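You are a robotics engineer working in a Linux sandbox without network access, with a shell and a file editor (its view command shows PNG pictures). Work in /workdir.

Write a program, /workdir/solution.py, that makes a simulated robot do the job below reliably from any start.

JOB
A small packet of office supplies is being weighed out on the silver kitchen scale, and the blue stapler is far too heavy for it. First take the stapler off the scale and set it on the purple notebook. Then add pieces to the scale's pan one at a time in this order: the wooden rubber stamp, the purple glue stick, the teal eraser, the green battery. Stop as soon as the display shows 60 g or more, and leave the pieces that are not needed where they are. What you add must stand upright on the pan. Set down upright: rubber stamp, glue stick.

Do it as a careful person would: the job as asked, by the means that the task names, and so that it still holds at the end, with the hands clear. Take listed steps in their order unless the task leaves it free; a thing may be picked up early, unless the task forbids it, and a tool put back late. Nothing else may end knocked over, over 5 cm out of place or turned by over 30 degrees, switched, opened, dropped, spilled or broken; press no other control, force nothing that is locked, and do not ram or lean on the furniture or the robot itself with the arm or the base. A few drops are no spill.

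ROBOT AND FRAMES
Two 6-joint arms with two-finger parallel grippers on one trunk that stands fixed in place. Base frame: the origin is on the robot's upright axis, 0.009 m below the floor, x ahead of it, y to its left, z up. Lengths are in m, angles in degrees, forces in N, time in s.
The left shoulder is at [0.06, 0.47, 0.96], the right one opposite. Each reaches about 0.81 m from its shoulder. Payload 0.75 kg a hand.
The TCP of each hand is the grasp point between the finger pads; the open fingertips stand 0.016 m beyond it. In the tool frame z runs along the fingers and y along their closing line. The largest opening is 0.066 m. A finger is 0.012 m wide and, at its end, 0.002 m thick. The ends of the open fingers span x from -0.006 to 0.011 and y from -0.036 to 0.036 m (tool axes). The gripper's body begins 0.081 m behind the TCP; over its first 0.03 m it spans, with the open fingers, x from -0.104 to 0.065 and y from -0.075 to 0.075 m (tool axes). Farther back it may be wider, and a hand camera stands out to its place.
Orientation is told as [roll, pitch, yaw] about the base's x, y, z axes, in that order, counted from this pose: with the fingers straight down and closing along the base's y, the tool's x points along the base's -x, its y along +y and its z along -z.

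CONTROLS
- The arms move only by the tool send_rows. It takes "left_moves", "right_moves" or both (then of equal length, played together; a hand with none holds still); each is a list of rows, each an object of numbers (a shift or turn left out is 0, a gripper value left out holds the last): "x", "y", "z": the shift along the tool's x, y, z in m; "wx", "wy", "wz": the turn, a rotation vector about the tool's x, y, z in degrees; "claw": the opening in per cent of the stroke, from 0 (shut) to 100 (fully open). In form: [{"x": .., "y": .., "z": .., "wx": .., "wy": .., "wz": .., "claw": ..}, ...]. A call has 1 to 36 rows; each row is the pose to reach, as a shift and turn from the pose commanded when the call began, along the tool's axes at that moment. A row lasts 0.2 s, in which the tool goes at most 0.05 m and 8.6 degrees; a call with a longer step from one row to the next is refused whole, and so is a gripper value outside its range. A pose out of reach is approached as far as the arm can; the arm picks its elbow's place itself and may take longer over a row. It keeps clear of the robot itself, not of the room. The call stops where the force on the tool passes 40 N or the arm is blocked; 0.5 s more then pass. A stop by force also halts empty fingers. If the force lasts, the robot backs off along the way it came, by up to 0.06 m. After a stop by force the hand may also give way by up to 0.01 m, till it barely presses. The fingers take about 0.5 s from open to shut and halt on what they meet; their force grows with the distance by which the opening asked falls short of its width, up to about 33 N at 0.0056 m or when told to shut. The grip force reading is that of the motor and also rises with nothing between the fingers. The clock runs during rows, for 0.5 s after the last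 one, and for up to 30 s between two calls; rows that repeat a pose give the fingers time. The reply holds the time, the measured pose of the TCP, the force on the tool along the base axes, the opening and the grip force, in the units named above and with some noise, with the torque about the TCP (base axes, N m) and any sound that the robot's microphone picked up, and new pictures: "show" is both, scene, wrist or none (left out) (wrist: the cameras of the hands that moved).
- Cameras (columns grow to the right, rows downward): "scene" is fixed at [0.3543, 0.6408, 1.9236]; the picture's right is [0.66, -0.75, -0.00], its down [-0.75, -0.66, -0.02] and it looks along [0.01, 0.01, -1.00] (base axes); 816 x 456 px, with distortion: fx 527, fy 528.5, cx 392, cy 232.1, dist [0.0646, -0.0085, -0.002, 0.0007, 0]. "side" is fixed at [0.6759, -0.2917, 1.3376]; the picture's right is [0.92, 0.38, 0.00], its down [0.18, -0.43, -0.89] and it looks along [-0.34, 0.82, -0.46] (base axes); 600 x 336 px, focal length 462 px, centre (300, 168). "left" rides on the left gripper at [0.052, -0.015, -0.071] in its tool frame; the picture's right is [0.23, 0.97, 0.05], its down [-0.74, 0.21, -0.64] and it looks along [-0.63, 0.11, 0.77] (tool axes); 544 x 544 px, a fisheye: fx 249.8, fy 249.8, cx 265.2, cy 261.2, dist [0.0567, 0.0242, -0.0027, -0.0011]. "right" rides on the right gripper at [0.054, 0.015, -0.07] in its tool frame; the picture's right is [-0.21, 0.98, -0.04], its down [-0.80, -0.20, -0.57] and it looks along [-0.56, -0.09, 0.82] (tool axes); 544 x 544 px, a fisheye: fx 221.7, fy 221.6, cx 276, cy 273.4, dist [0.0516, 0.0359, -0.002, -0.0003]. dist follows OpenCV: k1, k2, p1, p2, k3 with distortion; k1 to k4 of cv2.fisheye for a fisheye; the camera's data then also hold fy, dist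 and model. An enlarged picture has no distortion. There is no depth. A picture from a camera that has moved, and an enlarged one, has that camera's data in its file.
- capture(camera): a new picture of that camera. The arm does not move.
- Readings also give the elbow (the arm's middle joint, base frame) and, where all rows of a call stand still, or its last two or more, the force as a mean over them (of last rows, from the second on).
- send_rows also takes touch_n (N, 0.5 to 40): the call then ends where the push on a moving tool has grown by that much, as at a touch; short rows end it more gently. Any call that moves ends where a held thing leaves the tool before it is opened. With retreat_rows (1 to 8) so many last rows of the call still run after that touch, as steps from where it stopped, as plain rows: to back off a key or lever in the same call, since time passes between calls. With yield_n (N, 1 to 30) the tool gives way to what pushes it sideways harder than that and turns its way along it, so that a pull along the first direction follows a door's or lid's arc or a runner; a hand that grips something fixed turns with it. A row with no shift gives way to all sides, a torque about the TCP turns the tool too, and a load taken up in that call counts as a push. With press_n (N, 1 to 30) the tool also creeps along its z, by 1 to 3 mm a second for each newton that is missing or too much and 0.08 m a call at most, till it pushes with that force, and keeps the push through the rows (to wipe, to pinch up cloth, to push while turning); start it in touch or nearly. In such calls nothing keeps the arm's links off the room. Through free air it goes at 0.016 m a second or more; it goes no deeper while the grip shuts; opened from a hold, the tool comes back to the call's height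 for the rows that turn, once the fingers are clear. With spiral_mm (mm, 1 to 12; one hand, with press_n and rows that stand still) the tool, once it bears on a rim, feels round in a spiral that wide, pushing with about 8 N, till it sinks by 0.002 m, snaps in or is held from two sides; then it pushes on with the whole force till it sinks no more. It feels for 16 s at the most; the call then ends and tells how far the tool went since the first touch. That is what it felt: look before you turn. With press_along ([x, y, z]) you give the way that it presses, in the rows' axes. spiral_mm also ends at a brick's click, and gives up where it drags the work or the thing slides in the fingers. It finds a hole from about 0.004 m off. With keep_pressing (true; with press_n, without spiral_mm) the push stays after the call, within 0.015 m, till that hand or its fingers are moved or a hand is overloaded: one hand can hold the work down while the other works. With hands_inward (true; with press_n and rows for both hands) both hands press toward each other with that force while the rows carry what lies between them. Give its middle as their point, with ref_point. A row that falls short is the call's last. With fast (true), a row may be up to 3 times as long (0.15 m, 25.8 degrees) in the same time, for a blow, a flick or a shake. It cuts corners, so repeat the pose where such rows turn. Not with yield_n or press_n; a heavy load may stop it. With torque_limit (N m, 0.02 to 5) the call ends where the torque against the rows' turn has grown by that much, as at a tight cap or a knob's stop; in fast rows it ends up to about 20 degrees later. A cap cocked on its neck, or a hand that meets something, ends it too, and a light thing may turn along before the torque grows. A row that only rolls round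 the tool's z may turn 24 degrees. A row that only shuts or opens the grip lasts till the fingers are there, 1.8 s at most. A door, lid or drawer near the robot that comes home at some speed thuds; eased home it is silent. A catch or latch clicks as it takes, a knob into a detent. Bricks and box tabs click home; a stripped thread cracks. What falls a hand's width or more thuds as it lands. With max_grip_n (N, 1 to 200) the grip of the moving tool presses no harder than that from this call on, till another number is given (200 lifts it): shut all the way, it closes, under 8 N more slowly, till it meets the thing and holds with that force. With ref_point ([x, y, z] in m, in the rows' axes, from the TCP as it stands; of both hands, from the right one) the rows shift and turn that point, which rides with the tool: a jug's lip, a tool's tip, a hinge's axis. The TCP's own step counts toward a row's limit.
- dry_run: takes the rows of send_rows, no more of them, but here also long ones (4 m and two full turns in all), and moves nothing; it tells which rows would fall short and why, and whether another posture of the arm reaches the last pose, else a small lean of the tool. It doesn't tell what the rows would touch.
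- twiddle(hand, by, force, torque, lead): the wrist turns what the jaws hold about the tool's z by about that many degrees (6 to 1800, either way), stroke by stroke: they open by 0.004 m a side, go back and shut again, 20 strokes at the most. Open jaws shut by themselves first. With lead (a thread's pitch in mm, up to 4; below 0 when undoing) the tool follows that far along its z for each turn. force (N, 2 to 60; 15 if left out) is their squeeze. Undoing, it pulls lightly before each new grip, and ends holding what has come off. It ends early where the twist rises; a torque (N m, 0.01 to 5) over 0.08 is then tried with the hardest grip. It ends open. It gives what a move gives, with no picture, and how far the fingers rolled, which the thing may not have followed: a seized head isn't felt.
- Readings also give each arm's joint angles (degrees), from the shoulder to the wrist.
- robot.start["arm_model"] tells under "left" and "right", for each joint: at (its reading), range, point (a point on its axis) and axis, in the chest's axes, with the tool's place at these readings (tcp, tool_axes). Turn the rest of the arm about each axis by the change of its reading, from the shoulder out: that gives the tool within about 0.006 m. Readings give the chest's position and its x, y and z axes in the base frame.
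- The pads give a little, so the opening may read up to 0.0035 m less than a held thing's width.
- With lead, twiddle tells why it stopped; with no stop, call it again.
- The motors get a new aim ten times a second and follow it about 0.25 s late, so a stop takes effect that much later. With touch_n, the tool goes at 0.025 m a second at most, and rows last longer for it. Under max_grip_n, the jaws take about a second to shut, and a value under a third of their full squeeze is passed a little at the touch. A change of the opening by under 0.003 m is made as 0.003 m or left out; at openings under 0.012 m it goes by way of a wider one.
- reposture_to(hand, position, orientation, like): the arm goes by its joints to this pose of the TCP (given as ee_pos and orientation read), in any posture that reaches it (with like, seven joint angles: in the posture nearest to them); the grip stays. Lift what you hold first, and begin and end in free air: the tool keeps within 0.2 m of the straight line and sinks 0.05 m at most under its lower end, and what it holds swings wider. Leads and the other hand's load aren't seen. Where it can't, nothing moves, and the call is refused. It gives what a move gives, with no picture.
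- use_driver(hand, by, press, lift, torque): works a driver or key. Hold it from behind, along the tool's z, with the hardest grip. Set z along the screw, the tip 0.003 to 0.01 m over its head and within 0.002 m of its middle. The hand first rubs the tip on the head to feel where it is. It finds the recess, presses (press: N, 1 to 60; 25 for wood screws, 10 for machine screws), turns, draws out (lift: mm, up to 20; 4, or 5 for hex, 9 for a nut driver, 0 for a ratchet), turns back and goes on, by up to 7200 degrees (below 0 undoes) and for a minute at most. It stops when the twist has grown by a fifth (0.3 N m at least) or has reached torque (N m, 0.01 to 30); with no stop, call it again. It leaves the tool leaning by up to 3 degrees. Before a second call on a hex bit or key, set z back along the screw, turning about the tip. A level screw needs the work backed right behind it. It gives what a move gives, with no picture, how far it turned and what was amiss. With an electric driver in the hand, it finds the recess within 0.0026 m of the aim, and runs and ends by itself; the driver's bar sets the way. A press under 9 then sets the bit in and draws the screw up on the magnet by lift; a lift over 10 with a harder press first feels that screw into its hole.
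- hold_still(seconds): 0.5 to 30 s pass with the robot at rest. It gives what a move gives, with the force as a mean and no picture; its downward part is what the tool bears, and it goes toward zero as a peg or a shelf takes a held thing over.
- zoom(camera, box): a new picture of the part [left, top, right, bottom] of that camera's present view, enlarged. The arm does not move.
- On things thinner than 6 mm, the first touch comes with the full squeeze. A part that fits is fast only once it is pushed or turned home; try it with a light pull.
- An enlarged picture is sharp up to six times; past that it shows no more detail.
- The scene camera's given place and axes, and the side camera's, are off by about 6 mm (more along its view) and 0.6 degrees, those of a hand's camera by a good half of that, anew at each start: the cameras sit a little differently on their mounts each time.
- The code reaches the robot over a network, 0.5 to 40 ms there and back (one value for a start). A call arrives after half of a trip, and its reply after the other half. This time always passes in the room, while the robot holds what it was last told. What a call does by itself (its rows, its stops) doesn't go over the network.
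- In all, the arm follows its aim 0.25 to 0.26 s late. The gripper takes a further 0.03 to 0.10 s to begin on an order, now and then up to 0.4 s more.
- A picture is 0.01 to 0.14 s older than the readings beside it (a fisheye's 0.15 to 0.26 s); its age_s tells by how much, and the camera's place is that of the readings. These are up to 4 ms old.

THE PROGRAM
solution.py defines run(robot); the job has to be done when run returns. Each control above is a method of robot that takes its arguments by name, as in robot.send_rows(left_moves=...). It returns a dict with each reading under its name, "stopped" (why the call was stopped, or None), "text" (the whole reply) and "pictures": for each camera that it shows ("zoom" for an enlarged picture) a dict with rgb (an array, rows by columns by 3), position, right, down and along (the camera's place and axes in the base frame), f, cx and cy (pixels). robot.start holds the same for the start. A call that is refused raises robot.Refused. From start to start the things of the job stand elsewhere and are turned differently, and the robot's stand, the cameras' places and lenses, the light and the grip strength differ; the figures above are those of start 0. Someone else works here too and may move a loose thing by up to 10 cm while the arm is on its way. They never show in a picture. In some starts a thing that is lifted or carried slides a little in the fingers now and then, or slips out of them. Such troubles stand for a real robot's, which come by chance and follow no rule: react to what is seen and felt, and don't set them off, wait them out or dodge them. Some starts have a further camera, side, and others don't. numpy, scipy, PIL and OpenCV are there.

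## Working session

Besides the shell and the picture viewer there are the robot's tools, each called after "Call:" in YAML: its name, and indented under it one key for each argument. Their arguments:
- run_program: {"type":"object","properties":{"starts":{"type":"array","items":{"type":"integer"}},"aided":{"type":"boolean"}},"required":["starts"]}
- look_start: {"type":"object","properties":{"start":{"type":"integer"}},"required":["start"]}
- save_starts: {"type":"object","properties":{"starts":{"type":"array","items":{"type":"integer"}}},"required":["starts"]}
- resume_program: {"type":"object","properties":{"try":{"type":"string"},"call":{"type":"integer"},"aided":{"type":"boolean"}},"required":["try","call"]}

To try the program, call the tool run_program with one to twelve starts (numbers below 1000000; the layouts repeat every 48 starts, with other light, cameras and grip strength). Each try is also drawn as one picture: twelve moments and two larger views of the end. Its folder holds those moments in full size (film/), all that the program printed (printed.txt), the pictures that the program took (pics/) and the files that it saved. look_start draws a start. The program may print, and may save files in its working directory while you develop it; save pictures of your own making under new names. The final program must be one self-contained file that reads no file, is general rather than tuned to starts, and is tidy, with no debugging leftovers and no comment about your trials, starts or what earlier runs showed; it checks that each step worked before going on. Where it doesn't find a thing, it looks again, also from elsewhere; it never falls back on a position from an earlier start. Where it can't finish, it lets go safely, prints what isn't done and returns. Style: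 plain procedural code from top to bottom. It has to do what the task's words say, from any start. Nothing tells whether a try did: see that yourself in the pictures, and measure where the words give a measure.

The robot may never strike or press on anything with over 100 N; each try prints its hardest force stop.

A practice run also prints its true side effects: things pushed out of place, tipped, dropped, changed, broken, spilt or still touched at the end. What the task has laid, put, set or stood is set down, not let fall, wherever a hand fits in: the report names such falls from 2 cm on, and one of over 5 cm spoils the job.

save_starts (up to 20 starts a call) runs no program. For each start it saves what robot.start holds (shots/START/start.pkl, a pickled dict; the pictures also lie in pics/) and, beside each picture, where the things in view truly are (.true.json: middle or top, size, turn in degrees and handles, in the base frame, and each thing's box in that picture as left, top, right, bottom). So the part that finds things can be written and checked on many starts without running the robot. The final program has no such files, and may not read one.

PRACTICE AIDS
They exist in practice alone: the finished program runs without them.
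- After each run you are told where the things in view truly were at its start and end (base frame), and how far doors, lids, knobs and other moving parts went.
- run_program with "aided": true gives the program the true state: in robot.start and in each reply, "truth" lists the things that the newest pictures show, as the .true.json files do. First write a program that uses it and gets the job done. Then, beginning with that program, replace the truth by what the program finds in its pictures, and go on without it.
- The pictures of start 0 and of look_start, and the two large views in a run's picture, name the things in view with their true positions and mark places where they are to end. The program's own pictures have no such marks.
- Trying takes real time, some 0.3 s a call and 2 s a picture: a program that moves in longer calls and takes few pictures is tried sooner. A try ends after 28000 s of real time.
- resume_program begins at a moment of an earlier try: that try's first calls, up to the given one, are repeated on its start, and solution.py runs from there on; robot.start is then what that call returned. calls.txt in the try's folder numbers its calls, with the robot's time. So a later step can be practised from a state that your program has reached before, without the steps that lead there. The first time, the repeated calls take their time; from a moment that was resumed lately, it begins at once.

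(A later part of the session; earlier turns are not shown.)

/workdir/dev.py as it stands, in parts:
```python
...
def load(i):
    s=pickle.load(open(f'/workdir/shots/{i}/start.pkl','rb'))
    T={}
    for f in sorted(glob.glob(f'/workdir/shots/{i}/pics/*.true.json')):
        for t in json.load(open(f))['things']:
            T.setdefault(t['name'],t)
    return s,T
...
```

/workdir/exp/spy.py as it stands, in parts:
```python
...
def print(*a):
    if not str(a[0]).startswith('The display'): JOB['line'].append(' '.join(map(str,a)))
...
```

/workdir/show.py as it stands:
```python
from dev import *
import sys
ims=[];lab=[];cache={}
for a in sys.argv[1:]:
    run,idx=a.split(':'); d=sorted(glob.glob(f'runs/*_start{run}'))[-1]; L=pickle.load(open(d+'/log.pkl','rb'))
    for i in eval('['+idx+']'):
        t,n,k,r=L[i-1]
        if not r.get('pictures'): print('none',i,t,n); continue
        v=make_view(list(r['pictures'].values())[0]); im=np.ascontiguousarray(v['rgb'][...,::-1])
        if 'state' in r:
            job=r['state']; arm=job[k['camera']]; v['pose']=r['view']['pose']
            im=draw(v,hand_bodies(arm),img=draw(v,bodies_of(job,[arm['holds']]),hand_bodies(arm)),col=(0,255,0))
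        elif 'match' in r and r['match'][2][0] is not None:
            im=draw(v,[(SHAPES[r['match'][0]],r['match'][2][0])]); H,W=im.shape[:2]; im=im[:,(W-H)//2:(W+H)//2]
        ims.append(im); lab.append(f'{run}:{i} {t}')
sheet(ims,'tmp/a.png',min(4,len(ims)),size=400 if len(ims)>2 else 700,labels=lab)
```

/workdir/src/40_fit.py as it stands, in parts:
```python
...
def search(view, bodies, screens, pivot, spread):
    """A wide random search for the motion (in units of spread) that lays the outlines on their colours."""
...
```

Call:
run_program:
  starts: [152,153,154,155,156,157,158,159,160,161]

```text
start 152: the program ran to its end; ended at 133 s after 124 calls; force stops 0; side effects: none; picture: runs/024_start152/film.png
truly, at the start (base frame, m): stapler middle [0.519, -0.024, 0.79], turned -99.0 degrees; notebook middle [0.418, 0.216, 0.763], turned -1.0 degrees; rubber stamp middle [0.28, 0.045, 0.795], turned -174.0 degrees; kitchen scale pan top [0.519, -0.024, 0.774], turned -99.0 degrees; glue stick middle [0.308, -0.206, 0.805], turned -87.0 degrees; punch lever middle [0.45, -0.3, 0.822], turned to -0.0 degrees (shut 0.0, open 30.0); kitchen scale tare button middle [0.407, -0.062, 0.775], slid to -0.0 (shut 0.0, open 0.002); eraser middle [0.309, -0.108, 0.762], turned -101.0 degrees; hole punch middle [0.443, -0.294, 0.78], turned -126.0 degrees; battery middle [0.517, -0.17, 0.763], turned -134.0 degrees; stapler arm middle [0.512, -0.023, 0.813], turned to -0.0 degrees (shut 0.0, open 6.0); kitchen scale middle [0.501, -0.021, 0.765], turned -99.0 degrees; clear key middle [0.567, -0.306, 0.772], slid to -0.0 (shut 0.0, open 0.002); one key middle [0.589, -0.292, 0.772], slid to -0.0 (shut 0.0, open 0.002); zero key middle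 [0.582, -0.329, 0.772], slid to -0.0 (shut 0.0, open 0.002); four key middle [0.611, -0.278, 0.772], slid to -0.0 (shut 0.0, open 0.002)
truly, at the end (base frame, m): stapler middle [0.421, 0.214, 0.785], turned -31.0 degrees; notebook middle [0.418, 0.216, 0.763], turned -1.0 degrees; rubber stamp middle [0.522, -0.008, 0.813], turned 171.0 degrees; kitchen scale pan top [0.519, -0.024, 0.774], turned -99.0 degrees; glue stick middle [0.516, -0.067, 0.823], turned -60.0 degrees; punch lever middle [0.45, -0.3, 0.822], turned to -0.0 degrees (shut 0.0, open 30.0); hole punch middle [0.443, -0.294, 0.78], turned -126.0 degrees; clear key middle [0.567, -0.306, 0.772], slid to -0.0 (shut 0.0, open 0.002); zero key middle [0.582, -0.329, 0.772], slid to -0.0 (shut 0.0, open 0.002); equals key middle [0.596, -0.351, 0.772], slid to -0.0 (shut 0.0, open 0.002); stapler arm middle [0.418, 0.208, 0.808], turned to -0.0 degrees (shut 0.0, open 6.0); plus key middle [0.611, -0.374, 0.772], slid to -0.0 (shut 0.0, open 0.002); one key middle [0.589, -0.292, 0.772], slid to -0.0 (shut 0.0, open 0.002); two key middle [0.604, -0.315, 0.772], slid to -0.0 (shut 0.0, open 0.002); three key middle [0.618, -0.337, 0.772], slid to -0.0 (shut 0.0, open 0.002)
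truly, parts that move: punch lever turns from 0 (shut) to 30 (open) degrees: -0 at the start, -0 to -0 on the way, -0 at the end; kitchen scale tare button slides from 0 (shut) to 2 (open) mm: -0 at the start, -0 to -0 on the way, -0 at the end; stapler arm turns from 0 (shut) to 6 (open) degrees: -0 at the start, -0 to -0 on the way, -0 at the end; clear key slides from 0 (shut) to 2 (open) mm: -0 at the start, -0 to -0 on the way, -0 at the end; one key slides from 0 (shut) to 2 (open) mm: -0 at the start, -0 to -0 on the way, -0 at the end; zero key slides from 0 (shut) to 2 (open) mm: -0 at the start, -0 to -0 on the way, -0 at the end; four key slides from 0 (shut) to 2 (open) mm: -0 at the start, -0 to -0 on the way, -0 at the end; equals key slides from 0 (shut) to 2 (open) mm: -0 at the start, -0 to -0 on the way, -0 at the end
stapl l4 g1 =0 | stamp r4 g2 =45 | glue  r3 g2 =85 | Done.

start 153: the program ran to its end; ended at 180 s after 173 calls; force stops 0; side effects: none; picture: runs/024_start153/film.png
truly, at the start (base frame, m): stapler middle [0.607, -0.05, 0.776], turned -92.0 degrees; notebook middle [0.512, 0.172, 0.748], turned 3.0 degrees; rubber stamp middle [0.297, -0.019, 0.781], turned -174.0 degrees; kitchen scale pan top [0.607, -0.05, 0.76], turned -92.0 degrees; glue stick middle [0.512, -0.24, 0.79], turned -148.0 degrees; eraser middle [0.437, -0.161, 0.748], turned -132.0 degrees; kitchen scale tare button middle [0.501, -0.101, 0.761], slid to -0.0 (shut 0.0, open 0.002); punch lever middle [0.554, -0.361, 0.807], turned to -0.0 degrees (shut 0.0, open 30.0); stapler arm middle [0.6, -0.049, 0.799], turned to -0.0 degrees (shut 0.0, open 6.0); hole punch middle [0.545, -0.358, 0.765], turned -103.0 degrees; kitchen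 scale middle [0.589, -0.049, 0.751], turned -92.0 degrees; battery middle [0.652, -0.279, 0.749], turned -62.0 degrees
truly, at the end (base frame, m): stapler middle [0.499, 0.186, 0.771], turned -12.0 degrees; notebook middle [0.512, 0.172, 0.748], turned 3.0 degrees; rubber stamp middle [0.595, -0.031, 0.799], turned 133.0 degrees; kitchen scale pan top [0.607, -0.05, 0.76], turned -92.0 degrees; glue stick middle [0.578, -0.094, 0.808], turned -86.0 degrees; punch lever middle [0.554, -0.361, 0.807], turned to -0.0 degrees (shut 0.0, open 30.0); hole punch middle [0.545, -0.358, 0.765], turned -103.0 degrees
truly, parts that move: kitchen scale tare button slides from 0 (shut) to 2 (open) mm: -0 at the start, -0 to -0 on the way, -0 at the end; punch lever turns from 0 (shut) to 30 (open) degrees: -0 at the start, -0 to -0 on the way, -0 at the end; stapler arm turns from 0 (shut) to 6 (open) degrees: -0 at the start, -0 to -0 on the way, -0 at the end; punch pins slides from 0 (shut) to 8 (open) mm: -0 at the start, -0 to -0 on the way, -0 at the end; clear key slides from 0 (shut) to 2 (open) mm: -0 at the start, -0 to -0 on the way, -0 at the end; zero key slides from 0 (shut) to 2 (open) mm: -0 at the start, -0 to -0 on the way, -0 at the end; equals key slides from 0 (shut) to 2 (open) mm: -0 at the start, -0 to -0 on the way, -0 at the end; plus key slides from 0 (shut) to 2 (open) mm: -0 at the start, -0 to -0 on the way, -0 at the end
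stapl r12 g1 stapl l2 g0 =0 | stamp r6 g2 =45 | glue  r5 s2/0 g1 =85 | Done.

start 154: the program ran to its end; ended at 190 s after 158 calls; force stops 0; side effects: none; picture: runs/024_start154/film.png
truly, at the start (base frame, m): stapler middle [0.491, 0.037, 0.787], turned -84.0 degrees; notebook middle [0.402, 0.271, 0.759], turned 2.0 degrees; rubber stamp middle [0.244, 0.14, 0.792], turned 135.0 degrees; kitchen scale pan top [0.491, 0.037, 0.771], turned -84.0 degrees; glue stick middle [0.337, -0.081, 0.801], turned 136.0 degrees; kitchen scale tare button middle [0.393, -0.029, 0.772], slid to -0.0 (shut 0.0, open 0.002); eraser middle [0.298, -0.03, 0.759], turned -146.0 degrees; punch lever middle [0.461, -0.241, 0.819], turned to -0.0 degrees (shut 0.0, open 30.0); stapler arm middle [0.484, 0.036, 0.81], turned to -0.0 degrees (shut 0.0, open 6.0); hole punch middle [0.452, -0.24, 0.776], turned -100.0 degrees; kitchen scale middle [0.473, 0.035, 0.762], turned -84.0 degrees; battery middle [0.549, -0.129, 0.76], turned -110.0 degrees; clear key middle [0.579, -0.218, 0.768], slid to -0.0 (shut 0.0, open 0.002); one key middle [0.601, -0.204, 0.768], slid to -0.0 (shut 0.0, open 0.002); zero key middle [0.594, -0.241, 0.768], slid to -0.0 (shut 0.0, open 0.002); four key middle [0.623, -0.19, 0.768], slid to -0.0 (shut 0.0, open 0.002)
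truly, at the end (base frame, m): stapler middle [0.358, 0.3, 0.784], turned -175.0 degrees; notebook middle [0.381, 0.3, 0.759], turned 4.0 degrees; rubber stamp middle [0.501, 0.065, 0.81], turned -173.0 degrees; kitchen scale pan top [0.491, 0.037, 0.771], turned -84.0 degrees; glue stick middle [0.497, 0.006, 0.819], turned 150.0 degrees; stapler arm middle [0.336, 0.292, 0.783], turned to -0.0 degrees (shut 0.0, open 6.0); punch lever middle [0.461, -0.241, 0.819], turned to -0.0 degrees (shut 0.0, open 30.0); punch pins middle [0.428, -0.236, 0.795], slid to -0.0 (shut 0.0, open 0.008); hole punch middle [0.452, -0.24, 0.776], turned -100.0 degrees; document middle [0.57, 0.527, 0.754], its own corners [[0.444, 0.658, 0.753], [0.405, 0.452, 0.755], [0.696, 0.396, 0.753], [0.736, 0.602, 0.755]], 100% lying open; document middle [0.603, 0.56, 0.754], its own corners [[0.479, 0.692, 0.754], [0.437, 0.487, 0.753], [0.728, 0.428, 0.754], [0.77, 0.633, 0.759]], 100% lying open
truly, parts that move: kitchen scale tare button slides from 0 (shut) to 2 (open) mm: -0 at the start, -0 to -0 on the way, -0 at the end; punch lever turns from 0 (shut) to 30 (open) degrees: -0 at the start, -0 to -0 on the way, -0 at the end; stapler arm turns from 0 (shut) to 6 (open) degrees: -0 at the start, -0 to 0.8 on the way, -0 at the end; clear key slides from 0 (shut) to 2 (open) mm: -0 at the start, -0 to -0 on the way, -0 at the end; one key slides from 0 (shut) to 2 (open) mm: -0 at the start, -0 to -0 on the way, -0 at the end; zero key slides from 0 (shut) to 2 (open) mm: -0 at the start, -0 to -0 on the way, -0 at the end; four key slides from 0 (shut) to 2 (open) mm: -0 at the start, -0 to -0 on the way, -0 at the end; punch pins slides from 0 (shut) to 8 (open) mm: -0 at the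 start, -0 to -0 on the way, -0 at the end
stapl l3 STOP 27 carry stopped in row 5 (left hand): the held t Xcarry@28 stapl l3 g-6 =0 | stamp l4 s2/1 g2 =45 | glue  l3 s11/3 g6 =85 | Done.

start 155: the program ran to its end; ended at 138 s after 140 calls; force stops 0; side effects: none; picture: runs/024_start155/film.png
truly, at the start (base frame, m): stapler middle [0.518, 0.024, 0.792], turned -95.0 degrees; notebook middle [0.403, 0.253, 0.764], turned 8.0 degrees; rubber stamp middle [0.338, 0.065, 0.797], turned 129.0 degrees; kitchen scale pan top [0.518, 0.024, 0.776], turned -95.0 degrees; glue stick middle [0.417, -0.126, 0.806], turned 30.0 degrees; eraser middle [0.333, -0.065, 0.763], turned -117.0 degrees; kitchen scale tare button middle [0.409, -0.021, 0.777], slid to -0.0 (shut 0.0, open 0.002); punch lever middle [0.517, -0.244, 0.823], turned to -0.0 degrees (shut 0.0, open 30.0); stapler arm middle [0.511, 0.024, 0.814], turned to -0.0 degrees (shut 0.0, open 6.0); punch pins middle [0.489, -0.262, 0.799], slid to -0.0 (shut 0.0, open 0.008); battery middle [0.509, -0.109, 0.765], turned -59.0 degrees; kitchen scale middle [0.5, 0.026, 0.767], turned -95.0 degrees; hole punch middle [0.509, -0.249, 0.781], turned -57.0 degrees; clear key middle [0.647, -0.204, 0.773], slid to -0.0 (shut 0.0, open 0.002); document middle [0.662, 0.445, 0.759], its own corners [[0.483, 0.475, 0.758], [0.575, 0.286, 0.76], [0.842, 0.415, 0.761], [0.75, 0.604, 0.761]], 100% lying open; zero key middle [0.66, -0.228, 0.773], slid to -0.0 (shut 0.0, open 0.002)
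truly, at the end (base frame, m): stapler middle [0.408, 0.251, 0.787], turned -23.0 degrees; notebook middle [0.403, 0.253, 0.764], turned 8.0 degrees; rubber stamp middle [0.522, 0.053, 0.815], turned 159.0 degrees; kitchen scale pan top [0.518, 0.024, 0.776], turned -95.0 degrees; glue stick middle [0.501, -0.004, 0.824], turned 57.0 degrees; punch pins middle [0.489, -0.262, 0.799], slid to -0.0 (shut 0.0, open 0.008); punch lever middle [0.517, -0.244, 0.823], turned to -0.0 degrees (shut 0.0, open 30.0); stapler arm middle [0.405, 0.245, 0.809], turned to -0.0 degrees (shut 0.0, open 6.0); document middle [0.559, 0.539, 0.759], its own corners [[0.427, 0.664, 0.758], [0.398, 0.456, 0.76], [0.692, 0.414, 0.758], [0.721, 0.622, 0.76]], 100% lying open; hole punch middle [0.509, -0.249, 0.781], turned -57.0 degrees; document middle [0.591, 0.574, 0.759], its own corners [[0.459, 0.699, 0.759], [0.428, 0.492, 0.758], [0.722, 0.448, 0.758], [0.753, 0.656, 0.764]], 100% lying open
truly, parts that move: kitchen scale tare button slides from 0 (shut) to 2 (open) mm: -0 at the start, -0 to -0 on the way, -0 at the end; punch lever turns from 0 (shut) to 30 (open) degrees: -0 at the start, -0 to -0 on the way, -0 at the end; stapler arm turns from 0 (shut) to 6 (open) degrees: -0 at the start, -0 to -0 on the way, -0 at the end; punch pins slides from 0 (shut) to 8 (open) mm: -0 at the start, -0 to -0 on the way, -0 at the end; clear key slides from 0 (shut) to 2 (open) mm: -0 at the start, -0 to -0 on the way, -0 at the end; zero key slides from 0 (shut) to 2 (open) mm: -0 at the start, -0 to -0 on the way, -0 at the end; one key slides from 0 (shut) to 2 (open) mm: -0 at the start, -0 to -0 on the way, -0 at the end; four key slides from 0 (shut) to 2 (open) mm: -0 at the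 start, -0 to -0 on the way, -0 at the end
stapl l4 g0 =0 | stamp l4 g0 =45 | glue  r3 g4 =85 | Done.

start 156: the program ran to its end; ended at 133 s after 122 calls; force stops 0; side effects: none; picture: runs/024_start156/film.png
truly, at the start (base frame, m): stapler middle [0.52, -0.03, 0.788], turned -80.0 degrees; notebook middle [0.424, 0.18, 0.76], turned 1.0 degrees; rubber stamp middle [0.341, -0.005, 0.793], turned -70.0 degrees; kitchen scale pan top [0.52, -0.03, 0.772], turned -80.0 degrees; glue stick middle [0.357, -0.285, 0.802], turned -136.0 degrees; punch lever middle [0.481, -0.345, 0.819], turned to -0.0 degrees (shut 0.0, open 30.0); kitchen scale tare button middle [0.427, -0.102, 0.773], slid to -0.0 (shut 0.0, open 0.002); battery middle [0.45, -0.232, 0.761], turned -52.0 degrees; eraser middle [0.294, -0.149, 0.76], turned -112.0 degrees; stapler arm middle [0.513, -0.031, 0.81], turned to -0.0 degrees (shut 0.0, open 6.0); hole punch middle [0.474, -0.339, 0.777], turned -126.0 degrees; kitchen scale middle [0.502, -0.033, 0.763], turned -80.0 degrees; clear key middle [0.613, -0.288, 0.769], slid to -0.0 (shut 0.0, open 0.002); one key middle [0.634, -0.273, 0.769], slid to -0.0 (shut 0.0, open 0.002); zero key middle [0.628, -0.31, 0.769], slid to -0.0 (shut 0.0, open 0.002); four key middle [0.655, -0.258, 0.769], slid to -0.0 (shut 0.0, open 0.002)
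truly, at the end (base frame, m): stapler middle [0.414, 0.151, 0.783], turned -30.0 degrees; notebook middle [0.424, 0.18, 0.76], turned 1.0 degrees; rubber stamp middle [0.518, -0.015, 0.811], turned -79.0 degrees; kitchen scale pan top [0.52, -0.03, 0.772], turned -80.0 degrees; glue stick middle [0.482, -0.064, 0.82], turned -117.0 degrees; punch lever middle [0.481, -0.345, 0.819], turned to -0.0 degrees (shut 0.0, open 30.0); hole punch middle [0.474, -0.339, 0.777], turned -126.0 degrees; battery middle [0.45, -0.232, 0.761], turned -52.0 degrees; eraser middle [0.294, -0.149, 0.76], turned -112.0 degrees; document middle [0.609, 0.449, 0.755], its own corners [[0.491, 0.587, 0.754], [0.44, 0.384, 0.756], [0.728, 0.311, 0.754], [0.779, 0.515, 0.756]], 100% lying open
truly, parts that move: punch lever turns from 0 (shut) to 30 (open) degrees: -0 at the start, -0 to -0 on the way, -0 at the end; kitchen scale tare button slides from 0 (shut) to 2 (open) mm: -0 at the start, -0 to -0 on the way, -0 at the end; stapler arm turns from 0 (shut) to 6 (open) degrees: -0 at the start, -0 to -0 on the way, -0 at the end; clear key slides from 0 (shut) to 2 (open) mm: -0 at the start, -0 to -0 on the way, -0 at the end; one key slides from 0 (shut) to 2 (open) mm: -0 at the start, -0 to -0 on the way, -0 at the end; zero key slides from 0 (shut) to 2 (open) mm: -0 at the start, -0 to -0 on the way, -0 at the end; four key slides from 0 (shut) to 2 (open) mm: -0 at the start, -0 to -0 on the way, -0 at the end; punch pins slides from 0 (shut) to 8 (open) mm: -0 at the start, -0 to -0 on the way, -0 at the end
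stapl r7 g2 =0 | stamp r4 g-0 =45 | glue  r4 g1 =85 | Done.

start 157: the program ran to its end; ended at 156 s after 135 calls; force stops 0; side effects: none; picture: runs/024_start157/film.png
truly, at the start (base frame, m): stapler middle [0.611, 0.411, 0.792], turned -102.0 degrees; notebook middle [0.532, 0.64, 0.765], turned -5.0 degrees; rubber stamp middle [0.437, 0.457, 0.797], turned -82.0 degrees; kitchen scale pan top [0.611, 0.411, 0.776], turned -102.0 degrees; glue stick middle [0.453, 0.175, 0.807], turned 89.0 degrees; eraser middle [0.403, 0.331, 0.764], turned -101.0 degrees; kitchen scale tare button middle [0.498, 0.378, 0.777], slid to -0.0 (shut 0.0, open 0.002); punch pins middle [0.563, 0.111, 0.8], slid to -0.0 (shut 0.0, open 0.008); stapler arm middle [0.605, 0.412, 0.815], turned to -0.0 degrees (shut 0.0, open 6.0); punch lever middle [0.596, 0.105, 0.824], turned to -0.0 degrees (shut 0.0, open 30.0); kitchen scale middle [0.594, 0.415, 0.767], turned -102.0 degrees; battery middle [0.529, 0.219, 0.765], turned -66.0 degrees; hole punch middle [0.587, 0.106, 0.782], turned -100.0 degrees
truly, at the end (base frame, m): stapler middle [0.536, 0.64, 0.787], turned -36.0 degrees; notebook middle [0.532, 0.64, 0.765], turned -5.0 degrees; rubber stamp middle [0.62, 0.438, 0.815], turned -98.0 degrees; kitchen scale pan top [0.611, 0.411, 0.776], turned -102.0 degrees; glue stick middle [0.617, 0.363, 0.825], turned 101.0 degrees; copier start button middle [0.378, -0.678, 1.031], slid to -0.0 (shut 0.0, open 0.002); eraser middle [0.403, 0.331, 0.764], turned -101.0 degrees
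truly, parts that move: kitchen scale tare button slides from 0 (shut) to 2 (open) mm: -0 at the start, -0 to -0 on the way, -0 at the end; punch pins slides from 0 (shut) to 8 (open) mm: -0 at the start, -0 to -0 on the way, -0 at the end; stapler arm turns from 0 (shut) to 6 (open) degrees: -0 at the start, -0 to -0 on the way, -0 at the end; punch lever turns from 0 (shut) to 30 (open) degrees: -0 at the start, -0 to -0 on the way, -0 at the end; seven key slides from 0 (shut) to 2 (open) mm: -0 at the start, -0 to -0 on the way, -0 at the end; four key slides from 0 (shut) to 2 (open) mm: -0 at the start, -0 to -0 on the way, -0 at the end; one key slides from 0 (shut) to 2 (open) mm: -0 at the start, -0 to -0 on the way, -0 at the end; clear key slides from 0 (shut) to 2 (open) mm: -0 at the start, -0 to -0 on the way, -0 at the end
stapl l2 Xtake@17 stapl l2 g1 =0 | stamp l3 g6 =45 | glue  l3 g3 =85 | Done.

start 158: the program ran to its end; ended at 135 s after 123 calls; force stops 0; side effects: none; picture: runs/024_start158/film.png
truly, at the start (base frame, m): stapler middle [0.512, 0.015, 0.782], turned -98.0 degrees; notebook middle [0.421, 0.243, 0.755], turned 4.0 degrees; rubber stamp middle [0.354, 0.078, 0.787], turned -106.0 degrees; kitchen scale pan top [0.512, 0.015, 0.766], turned -98.0 degrees; glue stick middle [0.387, -0.228, 0.797], turned -129.0 degrees; eraser middle [0.34, -0.065, 0.754], turned -75.0 degrees; kitchen scale tare button middle [0.401, -0.025, 0.767], slid to -0.0 (shut 0.0, open 0.002); stapler arm middle [0.505, 0.016, 0.805], turned to -0.0 degrees (shut 0.0, open 6.0); battery middle [0.478, -0.166, 0.755], turned -134.0 degrees; punch lever middle [0.53, -0.272, 0.814], turned to -0.0 degrees (shut 0.0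, open 30.0); kitchen scale middle [0.494, 0.017, 0.757], turned -98.0 degrees; hole punch middle [0.52, -0.273, 0.772], turned -84.0 degrees
truly, at the end (base frame, m): stapler middle [0.425, 0.24, 0.777], turned -25.0 degrees; notebook middle [0.421, 0.243, 0.755], turned 4.0 degrees; rubber stamp middle [0.519, 0.043, 0.805], turned -84.0 degrees; kitchen scale pan top [0.512, 0.015, 0.766], turned -98.0 degrees; glue stick middle [0.478, -0.01, 0.815], turned -91.0 degrees; punch lever middle [0.53, -0.272, 0.814], turned to -0.0 degrees (shut 0.0, open 30.0); stapler arm middle [0.422, 0.234, 0.8], turned to -0.0 degrees (shut 0.0, open 6.0); hole punch middle [0.52, -0.273, 0.772], turned -84.0 degrees; document middle [0.588, 0.521, 0.75], its own corners [[0.462, 0.652, 0.748], [0.423, 0.445, 0.751], [0.715, 0.39, 0.749], [0.754, 0.597, 0.751]], 100% lying open
truly, parts that move: kitchen scale tare button slides from 0 (shut) to 2 (open) mm: -0 at the start, -0 to -0 on the way, -0 at the end; stapler arm turns from 0 (shut) to 6 (open) degrees: -0 at the start, -0 to -0 on the way, -0 at the end; punch lever turns from 0 (shut) to 30 (open) degrees: -0 at the start, -0 to -0 on the way, -0 at the end; punch pins slides from 0 (shut) to 8 (open) mm: -0 at the start, -0 to -0 on the way, -0 at the end; clear key slides from 0 (shut) to 2 (open) mm: -0 at the start, -0 to -0 on the way, -0 at the end; one key slides from 0 (shut) to 2 (open) mm: -0 at the start, -0 to -0 on the way, -0 at the end; zero key slides from 0 (shut) to 2 (open) mm: -0 at the start, -0 to -0 on the way, -0 at the end; four key slides from 0 (shut) to 2 (open) mm: -0 at the start, -0 to -0 on the way, -0 at the end
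stapl l4 s2/1 g2 =0 | stamp l4 g2 =45 | glue  r3 g1 =85 | Done.

start 159: the program ran to its end; ended at 131 s after 122 calls; force stops 0; side effects: none; picture: runs/024_start159/film.png
truly, at the start (base frame, m): stapler middle [0.526, -0.095, 0.79], turned -102.0 degrees; notebook middle [0.441, 0.14, 0.762], turned 176.0 degrees; rubber stamp middle [0.339, -0.041, 0.795], turned -23.0 degrees; kitchen scale pan top [0.526, -0.095, 0.774], turned -102.0 degrees; glue stick middle [0.315, -0.3, 0.804], turned 13.0 degrees; punch lever middle [0.421, -0.37, 0.821], turned to -0.0 degrees (shut 0.0, open 30.0); punch pins middle [0.389, -0.378, 0.798], slid to -0.0 (shut 0.0, open 0.008); hole punch middle [0.412, -0.372, 0.779], turned -75.0 degrees; eraser middle [0.286, -0.163, 0.762], turned -60.0 degrees; kitchen scale tare button middle [0.413, -0.126, 0.775], slid to -0.0 (shut 0.0, open 0.002); battery middle [0.497, -0.22, 0.763], turned -123.0 degrees; stapler arm middle [0.519, -0.093, 0.813], turned to -0.0 degrees (shut 0.0, open 6.0); clear key middle [0.571, -0.336, 0.771], slid to -0.0 (shut 0.0, open 0.002); zero key middle [0.582, -0.36, 0.771], slid to -0.0 (shut 0.0, open 0.002); kitchen scale middle [0.508, -0.091, 0.765], turned -102.0 degrees; one key middle [0.595, -0.325, 0.771], slid to -0.0 (shut 0.0, open 0.002)
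truly, at the end (base frame, m): stapler middle [0.433, 0.112, 0.785], turned -49.0 degrees; notebook middle [0.441, 0.14, 0.762], turned 176.0 degrees; rubber stamp middle [0.533, -0.064, 0.813], turned -28.0 degrees; kitchen scale pan top [0.526, -0.095, 0.774], turned -102.0 degrees; glue stick middle [0.504, -0.12, 0.822], turned 57.0 degrees; punch lever middle [0.421, -0.37, 0.821], turned to -0.0 degrees (shut 0.0, open 30.0); punch pins middle [0.389, -0.378, 0.798], slid to -0.0 (shut 0.0, open 0.008); hole punch middle [0.412, -0.372, 0.779], turned -75.0 degrees; zero key middle [0.582, -0.36, 0.771], slid to -0.0 (shut 0.0, open 0.002); clear key middle [0.571, -0.336, 0.771], slid to -0.0 (shut 0.0, open 0.002); equals key middle [0.593, -0.385, 0.771], slid to -0.0 (shut 0.0, open 0.002); plus key middle [0.604, -0.41, 0.771], slid to -0.0 (shut 0.0, open 0.002); eraser middle [0.286, -0.163, 0.762], turned -60.0 degrees; battery middle [0.497, -0.22, 0.763], turned -123.0 degrees; two key middle [0.606, -0.35, 0.771], slid to -0.0 (shut 0.0, open 0.002); one key middle [0.595, -0.325, 0.771], slid to -0.0 (shut 0.0, open 0.002)
truly, parts that move: punch lever turns from 0 (shut) to 30 (open) degrees: -0 at the start, -0 to -0 on the way, -0 at the end; punch pins slides from 0 (shut) to 8 (open) mm: -0 at the start, -0 to -0 on the way, -0 at the end; kitchen scale tare button slides from 0 (shut) to 2 (open) mm: -0 at the start, -0 to -0 on the way, -0 at the end; stapler arm turns from 0 (shut) to 6 (open) degrees: -0 at the start, -0 to -0 on the way, -0 at the end; clear key slides from 0 (shut) to 2 (open) mm: -0 at the start, -0 to -0 on the way, -0 at the end; zero key slides from 0 (shut) to 2 (open) mm: -0 at the start, -0 to -0 on the way,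 -0 at the end; one key slides from 0 (shut) to 2 (open) mm: -0 at the start, -0 to -0 on the way, -0 at the end; equals key slides from 0 (shut) to 2 (open) mm: -0 at the start, -0 to -0 on the way, -0 at the end
stapl r5 g2 =0 | stamp r3 g0 =45 | glue  r3 g1 =85 | Done.

start 160: the program ran to its end; ended at 183 s after 180 calls; force stops 0; side effects: none; picture: runs/024_start160/film.png
truly, at the start (base frame, m): stapler middle [0.56, 0.153, 0.776], turned -54.0 degrees; notebook middle [0.334, 0.247, 0.749], turned 45.0 degrees; rubber stamp middle [0.344, -0.053, 0.781], turned 61.0 degrees; kitchen scale pan top [0.56, 0.153, 0.76], turned -54.0 degrees; glue stick middle [0.604, -0.188, 0.791], turned -171.0 degrees; eraser middle [0.449, -0.022, 0.748], turned -21.0 degrees; stapler arm middle [0.554, 0.149, 0.799], turned to -0.0 degrees (shut 0.0, open 6.0); kitchen scale middle [0.545, 0.142, 0.751], turned -54.0 degrees; battery middle [0.658, 0.033, 0.749], turned -2.0 degrees; punch pins middle [0.726, -0.126, 0.784], slid to -0.0 (shut 0.0, open 0.008); punch lever middle [0.744, -0.098, 0.808], turned to -0.0 degrees (shut 0.0, open 30.0)
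truly, at the end (base frame, m): stapler middle [0.336, 0.248, 0.771], turned -90.0 degrees; notebook middle [0.334, 0.247, 0.749], turned 45.0 degrees; rubber stamp middle [0.556, 0.184, 0.799], turned 51.0 degrees; kitchen scale pan top [0.56, 0.153, 0.76], turned -54.0 degrees; glue stick middle [0.568, 0.121, 0.809], turned -167.0 degrees; document middle [0.278, 0.558, 0.744], its own corners [[0.097, 0.571, 0.743], [0.205, 0.392, 0.745], [0.46, 0.545, 0.743], [0.351, 0.725, 0.745]], 100% lying open; document middle [0.281, 0.605, 0.744], its own corners [[0.099, 0.62, 0.744], [0.206, 0.439, 0.743], [0.462, 0.591, 0.743], [0.355, 0.771, 0.748]], 100% lying open; document middle [0.418, 0.55, 0.744], its own corners [[0.26, 0.46, 0.743], [0.45, 0.371, 0.745], [0.575, 0.641, 0.746], [0.385, 0.729, 0.746]], 100% lying open; document middle [0.28, 0.668, 0.743], its own corners [[0.1, 0.692, 0.746], [0.197, 0.506, 0.743], [0.46, 0.643, 0.743], [0.363, 0.829, 0.747]], 100% lying open; document middle [0.42, 0.593, 0.744], its own corners [[0.257, 0.513, 0.744], [0.441, 0.412, 0.743], [0.584, 0.672, 0.746], [0.4, 0.773, 0.745]], 100% lying open; document middle [0.252, 0.677, 0.743], its own corners [[0.07, 0.68, 0.745], [0.189, 0.507, 0.743], [0.433, 0.675, 0.743], [0.315, 0.848, 0.75]], 100% lying open; document middle [0.283, 0.687, 0.744], its own corners [[0.103, 0.712, 0.748], [0.2, 0.526, 0.743], [0.463, 0.662, 0.743], [0.366, 0.848, 0.751]], 100% lying open; document middle [0.447, 0.552, 0.745], its own corners [[0.289, 0.461, 0.745], [0.48, 0.373, 0.744], [0.604, 0.643, 0.748], [0.414, 0.731, 0.745]], 100% lying open; stapler arm middle [0.329, 0.248, 0.794], turned to -0.0 degrees (shut 0.0, open 6.0); document middle [0.226, 0.796, 0.744], its own corners [[0.046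, 0.817, 0.746], [0.146, 0.633, 0.743], [0.407, 0.775, 0.744], [0.306, 0.959, 0.747]], 100% lying open; document middle [0.519, 0.71, 0.743], its own corners [[0.322, 0.725, 0.743], [0.426, 0.536, 0.743], [0.715, 0.694, 0.743], [0.611, 0.883, 0.744]], 100% lying open
truly, parts that move: stapler arm turns from 0 (shut) to 6 (open) degrees: -0 at the start, -0 to -0 on the way, -0 at the end; punch pins slides from 0 (shut) to 8 (open) mm: -0 at the start, -0 to -0 on the way, -0 at the end; punch lever turns from 0 (shut) to 30 (open) degrees: -0 at the start, -0 to -0 on the way, -0 at the end; kitchen scale tare button slides from 0 (shut) to 2 (open) mm: -0 at the start, -0 to -0 on the way, -0 at the end; clear key slides from 0 (shut) to 2 (open) mm: -0 at the start, -0 to -0 on the way, -0 at the end; zero key slides from 0 (shut) to 2 (open) mm: -0 at the start, -0 to -0 on the way, -0 at the end; equals key slides from 0 (shut) to 2 (open) mm: -0 at the start, -0 to -0 on the way, -0 at the end; plus key slides from 0 (shut) to 2 (open) mm: -0 at the start, -0 to -0 on the way, -0 at the end
stapl l4 g1 =0 | stamp l3 g-0 =45 | glue  r8 s3/0 g4 glue  l2 s3/0 s4/0 g1 =85 | Done.

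start 161: the program ran to its end; ended at 137 s after 125 calls; force stops 0; side effects: none; picture: runs/024_start161/film.png
truly, at the start (base frame, m): stapler middle [0.501, 0.034, 0.776], turned -97.0 degrees; notebook middle [0.379, 0.257, 0.749], turned 3.0 degrees; rubber stamp middle [0.243, 0.03, 0.781], turned -17.0 degrees; kitchen scale pan top [0.501, 0.034, 0.76], turned -97.0 degrees; glue stick middle [0.356, -0.112, 0.791], turned 2.0 degrees; stapler arm middle [0.494, 0.035, 0.799], turned to -0.0 degrees (shut 0.0, open 6.0); kitchen scale tare button middle [0.391, -0.008, 0.761], slid to -0.0 (shut 0.0, open 0.002); eraser middle [0.269, -0.044, 0.748], turned -86.0 degrees; kitchen scale middle [0.483, 0.036, 0.751], turned -97.0 degrees; punch lever middle [0.47, -0.267, 0.808], turned to -0.0 degrees (shut 0.0, open 30.0); battery middle [0.523, -0.126, 0.749], turned -144.0 degrees; hole punch middle [0.461, -0.269, 0.766], turned -77.0 degrees; clear key middle [0.613, -0.195, 0.758], slid to -0.0 (shut 0.0, open 0.002); zero key middle [0.616, -0.222, 0.758], slid to -0.0 (shut 0.0, open 0.002); document middle [0.651, 0.437, 0.744], its own corners [[0.471, 0.468, 0.743], [0.561, 0.278, 0.745], [0.83, 0.405, 0.746], [0.74, 0.595, 0.746]], 100% lying open; one key middle [0.639, -0.192, 0.758], slid to -0.0 (shut 0.0, open 0.002)
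truly, at the end (base frame, m): stapler middle [0.384, 0.255, 0.771], turned -26.0 degrees; notebook middle [0.379, 0.257, 0.749], turned 3.0 degrees; rubber stamp middle [0.507, 0.062, 0.799], turned -22.0 degrees; kitchen scale pan top [0.501, 0.034, 0.76], turned -97.0 degrees; glue stick middle [0.486, 0.008, 0.809], turned 29.0 degrees; punch lever middle [0.47, -0.267, 0.808], turned to -0.0 degrees (shut 0.0, open 30.0); stapler arm middle [0.38, 0.249, 0.794], turned to -0.0 degrees (shut 0.0, open 6.0); hole punch middle [0.461, -0.269, 0.766], turned -77.0 degrees; document middle [0.548, 0.532, 0.744], its own corners [[0.417, 0.658, 0.743], [0.386, 0.45, 0.745], [0.68, 0.406, 0.743], [0.711, 0.613, 0.745]], 100% lying open; document middle [0.58, 0.566, 0.744], its own corners [[0.45, 0.693, 0.744], [0.417, 0.486, 0.743], [0.71, 0.439, 0.743], [0.743, 0.646, 0.748]], 100% lying open
truly, parts that move: stapler arm turns from 0 (shut) to 6 (open) degrees: -0 at the start, -0 to -0 on the way, -0 at the end; kitchen scale tare button slides from 0 (shut) to 2 (open) mm: -0 at the start, -0 to -0 on the way, -0 at the end; punch lever turns from 0 (shut) to 30 (open) degrees: -0 at the start, -0 to -0 on the way, -0 at the end; clear key slides from 0 (shut) to 2 (open) mm: -0 at the start, -0 to -0 on the way, -0 at the end; zero key slides from 0 (shut) to 2 (open) mm: -0 at the start, -0 to -0 on the way, -0 at the end; one key slides from 0 (shut) to 2 (open) mm: -0 at the start, -0 to -0 on the way, -0 at the end; punch pins slides from 0 (shut) to 8 (open) mm: -0 at the start, -0 to -0 on the way, -0 at the end; four key slides from 0 (shut) to 2 (open) mm: -0 at the start, -0 to -0 on the way, -0 at the end
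stapl l3 g1 =0 | stamp l4 g0 =45 | glue  r3 g1 =85 | Done.
```

```bash
cd /workdir && sed -n '1,24p' runs/024_start154/trace.txt | cut -c1-190; python show.py 154:25,27,34,35,42,48,56,69
```

```text
 12 survey True L0.755 sl2 sl95 ne99 sp100 sm91 ge97 es71 bt61  scale[478  29] noteb[413 266] stapl[496  31] stamp[250 137] glue [340 -86] erase[302 -34] batte[ 541 -133]
 12 PLAN stapler left c3.4 lean 43 to [413 266 768]
 14 look l 0.96 [ 5 -3 -1] [0 1 2] sight stapler 1.00 [-1  0]
 16 look l 0.93 [ 5 -2  0] [0 0 2] sight stapler 0.99 [0 0]
 18 look l 0.86 [ 6 -1  0] [0 1 2] sight stapler 0.90 [0 0]
 21 look l 0.73 [ 6 -1  0] [0 1 2]
 23 look l 0.77 [ 6 -1  0] [0 0 2] held 0.68 0.65/0.65 tilt 0 h 36 o 31.2 sup 1.00/27
 25 look l 0.98 [ 5 -2  0] [0 1 2] held 0.68 0.61/0.61 tilt 0 h 37 o 31.2 sup 0.97/40
 27 look l 0.84 [ 8  0 -3] [1 0 2] held 0.68 0.02/0.02 tilt 2 h 36 o 32.3 sup 0.79/24
 28 STOP stopped in row 5 (left hand): the held thing left the tool; the commanded pose is now the measured one
 28 FAIL carry
 40 survey True L0.755 sl97 ne88 sp43 sp46 sm87 ge98 es70 bt59  scale[478  29] noteb[393 295] stapl[448 149]L stamp[250 137] glue [340 -86] erase[302 -34] batte[ 541 -133]
 40 PLAN stapler left c2.7 lean 11 to [388 295 789]
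 43 look l 0.63 [ 7 -3  4] [ 0 -1  2] sight stapler 0.54 [0 2]
 45 look l 0.65 [ 7 -4  2] [ 0 -2  2] sight stapler 0.53 [-1  1]
 47 look l 0.63 [ 7 -2  3] [ 0 -1  1] sight stapler 0.49 [1 1]
 50 look l 0.64 [ 6 -2  3] [ 0 -1  2]
 52 look l 0.63 [ 7 -2  3] [ 0 -1  1] held 0.53 0.53/0.53 tilt 85 h 39 o 54.0 sup 0.88/17
 54 look l 0.75 [ 7 -3  4] [ 0 -1  1] held 0.53 0.54/0.54 tilt 88 h 52 o 54.0 sup 0.92/12
 56 look l 0.76 [ 8 -2  4] [ 0 -1  1] held 0.53 0.52/0.52 tilt 92 h 52 o 54.0 sup 0.91/22
 58 look l 0.68 [ 8 -3  4] [0 0 1] held 0.53 0.49/0.49 tilt 95 h 51 o 54.0 sup 0.88/34 sight notebook 0.91 [0 0]
 60 look l 0.64 [ 8 -3  4] [ 0 -1  1] held 0.53 0.54/0.54 tilt 95 h 46 o 54.0 sup 0.84/32
 67 lowered gap -5.7
 80 survey True L0.755 sl96 ne99 sp48 sp47 sm90 ge99 es70 bt66  scale[478  29] noteb[393 295] stapl[385 297]L stamp[250 137] glue [340 -86] erase[302 -34] batte[ 542 -134]
none 42 take send_rows
none 48 take send_rows
none 69 let_go send_rows
```

View /workdir/tmp/a.png

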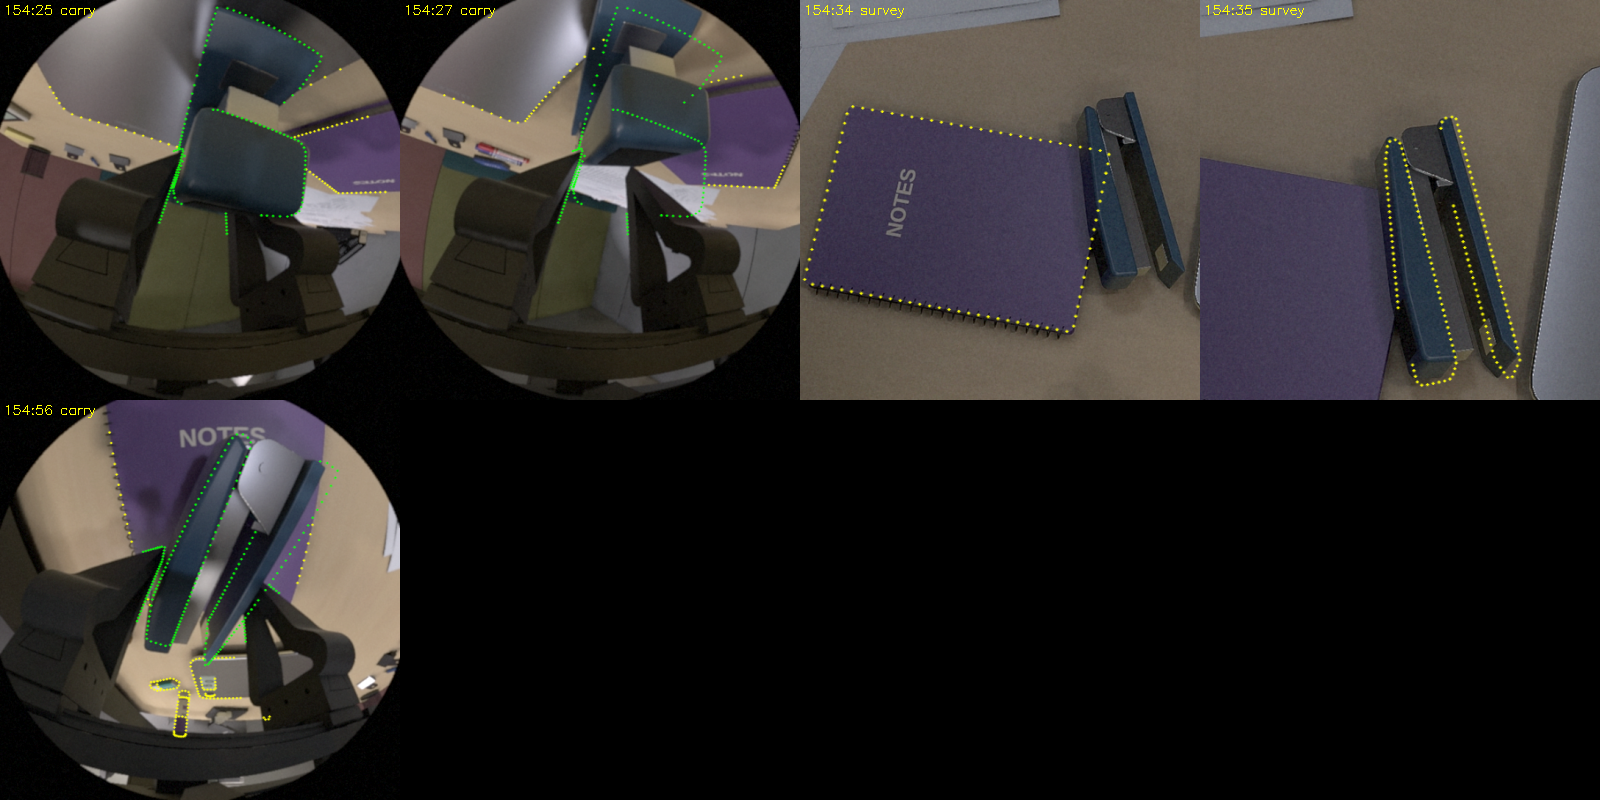

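```bash
cd /workdir && python - <<'EOF'
import pickle,glob,re
for d,h,rg in(('024_start154','left',range(23,29)),('022_start149','left',range(22,28)),('013_start124','left',range(19,27))):
    L=pickle.load(open(f'/workdir/runs/{d}/log.pkl','rb')); print(d)
    for i in rg:
        t,m,k,r=L[i]
        if m=='send_rows': print(' ',i+1,t,len(k.get(h+'_moves',[])),r.get('clock'),r.get(h+'_ee_pos'),r.get(h+'_opening'),r.get(h+'_grip_force'),(r.get('stopped') or '')[:50],[l for l in r['text'].split('\n') if 'sound' in l or 'thud' in l],[k for k in r if 'sound' in k])
rows=[]
for f in sorted(glob.glob('runs/0[12]*/trace.txt')):
    for l in open(f):
        m=re.search(r'^ *(\d+) .*held ([\d.]+) ([\d.]+)/([\d.]+) tilt (\d+) h (-?\d+) o ([\d.]+)',l)
        if m:
            i,a,u,b=int(m[1]),float(m[2]),float(m[3]),float(m[4]); fin=b if 'SLID' in l else u
            rows.append((fin,a,u,f[5:17],i,m[5],m[6],m[7]))
rows.sort(); print(len(rows))
for r in rows[:28]: print(r)
EOF
```

```text
024_start154
  24 carry 7 28.7 [0.4624, 0.0838, 0.8347] 0.0312 25.2  [] []
  26 carry 7 30.8 [0.4399, 0.1479, 0.8363] 0.0323 25.2  [] []
  28 carry 7 33.2 [0.4255, 0.1865, 0.8384] 0.0 19.6 stopped in row 5 (left hand): the held thing left  [] []
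  29 let_go 4 34.9 [0.4255, 0.1865, 0.8385] 0.0658 0.0  [] []
022_start149
  24 carry 7 27.7 [0.5073, 0.1643, 0.8409] 0.0318 25.2  [] []
  25 carry 2 28.6 [0.5077, 0.1632, 0.84] 0.0318 25.2  [] []
  27 carry 8 32.0 [0.474, 0.2225, 0.8411] 0.0 19.8 stopped in row 8 (left hand): the held thing left  [] []
  28 let_go 4 34.1 [0.4755, 0.2239, 0.8441] 0.0656 0.0  [] []
013_start124
  21 carry 0 24.5 [0.2928, 0.5319, 1.0593] 0.0661 0.1  [] []
  23 carry 0 27.0 [0.2928, 0.5319, 1.0593] 0.0661 0.2  [] []
  25 carry 0 29.0 [0.2928, 0.532, 1.0592] 0.0661 0.1 stopped in row 4 (right hand): the held thing left [] []
  26 let_go 0 30.7 [0.2928, 0.532, 1.0592] 0.0661 0.1  [] []
  27 let_go 0 32.8 [0.2928, 0.532, 1.0592] 0.0661 0.1  [] []
1130
(0.0, 0.0, 0.0, '018_start140', 248, '89', '66', '12.8')
(0.0, 0.0, 0.0, '018_start140', 250, '70', '27', '12.8')
(0.0, 0.0, 0.0, '018_start140', 252, '45', '40', '12.8')
(0.0, 0.0, 0.0, '018_start140', 254, '19', '49', '12.8')
(0.0, 0.0, 0.0, '018_start140', 256, '0', '45', '12.8')
(0.0, 0.0, 0.0, '018_start140', 258, '0', '28', '12.8')
(0.02, 0.61, 0.02, '022_start146', 32, '0', '32', '31.5')
(0.02, 0.68, 0.02, '024_start154', 27, '2', '36', '32.3')
(0.04, 0.61, 0.04, '022_start146', 34, '0', '24', '31.5')
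(0.06, 0.61, 0.06, '022_start146', 28, '1', '39', '31.5')
(0.07, 0.77, 0.07, '022_start149', 26, '0', '44', '31.8')
(0.1, 0.1, 0.1, '011_start114', 38, '2', '40', '32.4')
(0.1, 0.1, 0.1, '011_start114', 42, '2', '35', '32.4')
(0.11, 0.61, 0.11, '022_start146', 30, '0', '33', '31.5')
(0.12, 0.1, 0.12, '011_start114', 40, '2', '37', '32.4')
(0.13, 0.23, 0.13, '014_start124', 67, '1', '37', '31.9')
(0.14, 0.29, 0.14, '013_start130', 41, '0', '35', '32.8')
(0.15, 0.1, 0.15, '011_start114', 44, '1', '30', '32.4')
(0.15, 0.1, 0.15, '011_start114', 46, '0', '22', '32.4')
(0.15, 0.14, 0.15, '015_start135', 51, '7', '34', '31.2')
(0.19, 0.29, 0.19, '013_start130', 45, '1', '30', '32.8')
(0.19, 0.29, 0.19, '013_start130', 47, '0', '23', '32.8')
(0.2, 0.14, 0.2, '015_start135', 53, '5', '45', '31.2')
(0.22, 0.23, 0.22, '014_start124', 65, '1', '34', '31.9')
(0.22, 0.23, 0.22, '014_start124', 69, '0', '32', '31.9')
(0.24, 0.14, 0.24, '015_start135', 55, '0', '36', '31.2')
(0.24, 0.14, 0.24, '015_start135', 57, '0', '23', '31.2')
(0.24, 0.22, 0.24, '014_start124', 22, '1', '36', '31.4')
```

```bash
cd /workdir && python show.py 149:23,26 146:26,28,30,34 154:25,27; sed -n 5,14p runs/022_start146/trace.txt | cut -c1-150;  sed -n 6,12p runs/022_start149/trace.txt | cut -c1-190
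```

```text
none 28 set_down send_rows
none 30 lower send_rows
none 34 lower send_rows
 19 look l 0.86 [ -3   3 -15] [-3  1 -2] sight stapler 0.95 [0 0]
 22 look l 0.71 [ -4   4 -14] [-3  1 -2]
 24 look l 0.69 [ -4   5 -15] [-2  1 -2] held 0.61 0.44/0.44 tilt 1 h 35 o 32.7 sup 0.00/2
 26 look l 0.93 [ -4   4 -12] [-3  1 -2] held 0.61 0.54/0.54 tilt 1 h 38 o 32.4 sup 0.94/32
 28 look l 0.81 [ -4   4 -11] [-2  0 -1] held 0.61 0.06/0.06 tilt 1 h 39 o 31.5 sup 0.69/16
 30 look l 0.94 [-4  6 -9] [-2  0 -1] held 0.61 0.11/0.11 tilt 0 h 33 o 31.5 sup 0.91/35
 32 look l 0.61 [-4  6 -9] [-2  0 -1] held 0.61 0.02/0.02 tilt 0 h 32 o 31.5 sup 0.61/23 sight notebook 0.61 [0 0]
 34 look l 0.60 [-4  6 -8] [-2  0 -1] held 0.61 0.04/0.04 tilt 0 h 24 o 31.5 sup 0.60/25
 39 lowered gap 0.7
 53 survey True L0.739 sl90 ne100 sp93 sm100 ge96 es66 bt53 bt54 bt0 bt0  scale[491 -13] noteb[431 229] stapl[432 226] stamp[283 107] glue [ 382 -147]
 21 look l 1.00 [-13  -4   6] [ 3 -1  0]
 23 look l 0.92 [-13  -4   6] [ 3 -1  1] held 0.77 0.66/0.66 tilt 0 h 35 o 31.2 sup 0.00/5
 26 look l 0.86 [-12  -3   6] [ 3 -1  0] held 0.77 0.07/0.07 tilt 0 h 44 o 31.8 sup 1.00/34
 27 STOP stopped in row 8 (left hand): the held thing left the tool; the commanded pose is now the measured one
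 27 FAIL carry
 38 survey True L0.758 sl92 ne90 sp97 sm100 ge98 es67 bt79  scale[513 114] noteb[402 332] stapl[477 204]L stamp[271 215] glue [327 -50] erase[337  36] batte[520 -55]L
 38 PLAN stapler left c2.5 lean 15 to [402 332 771]
```

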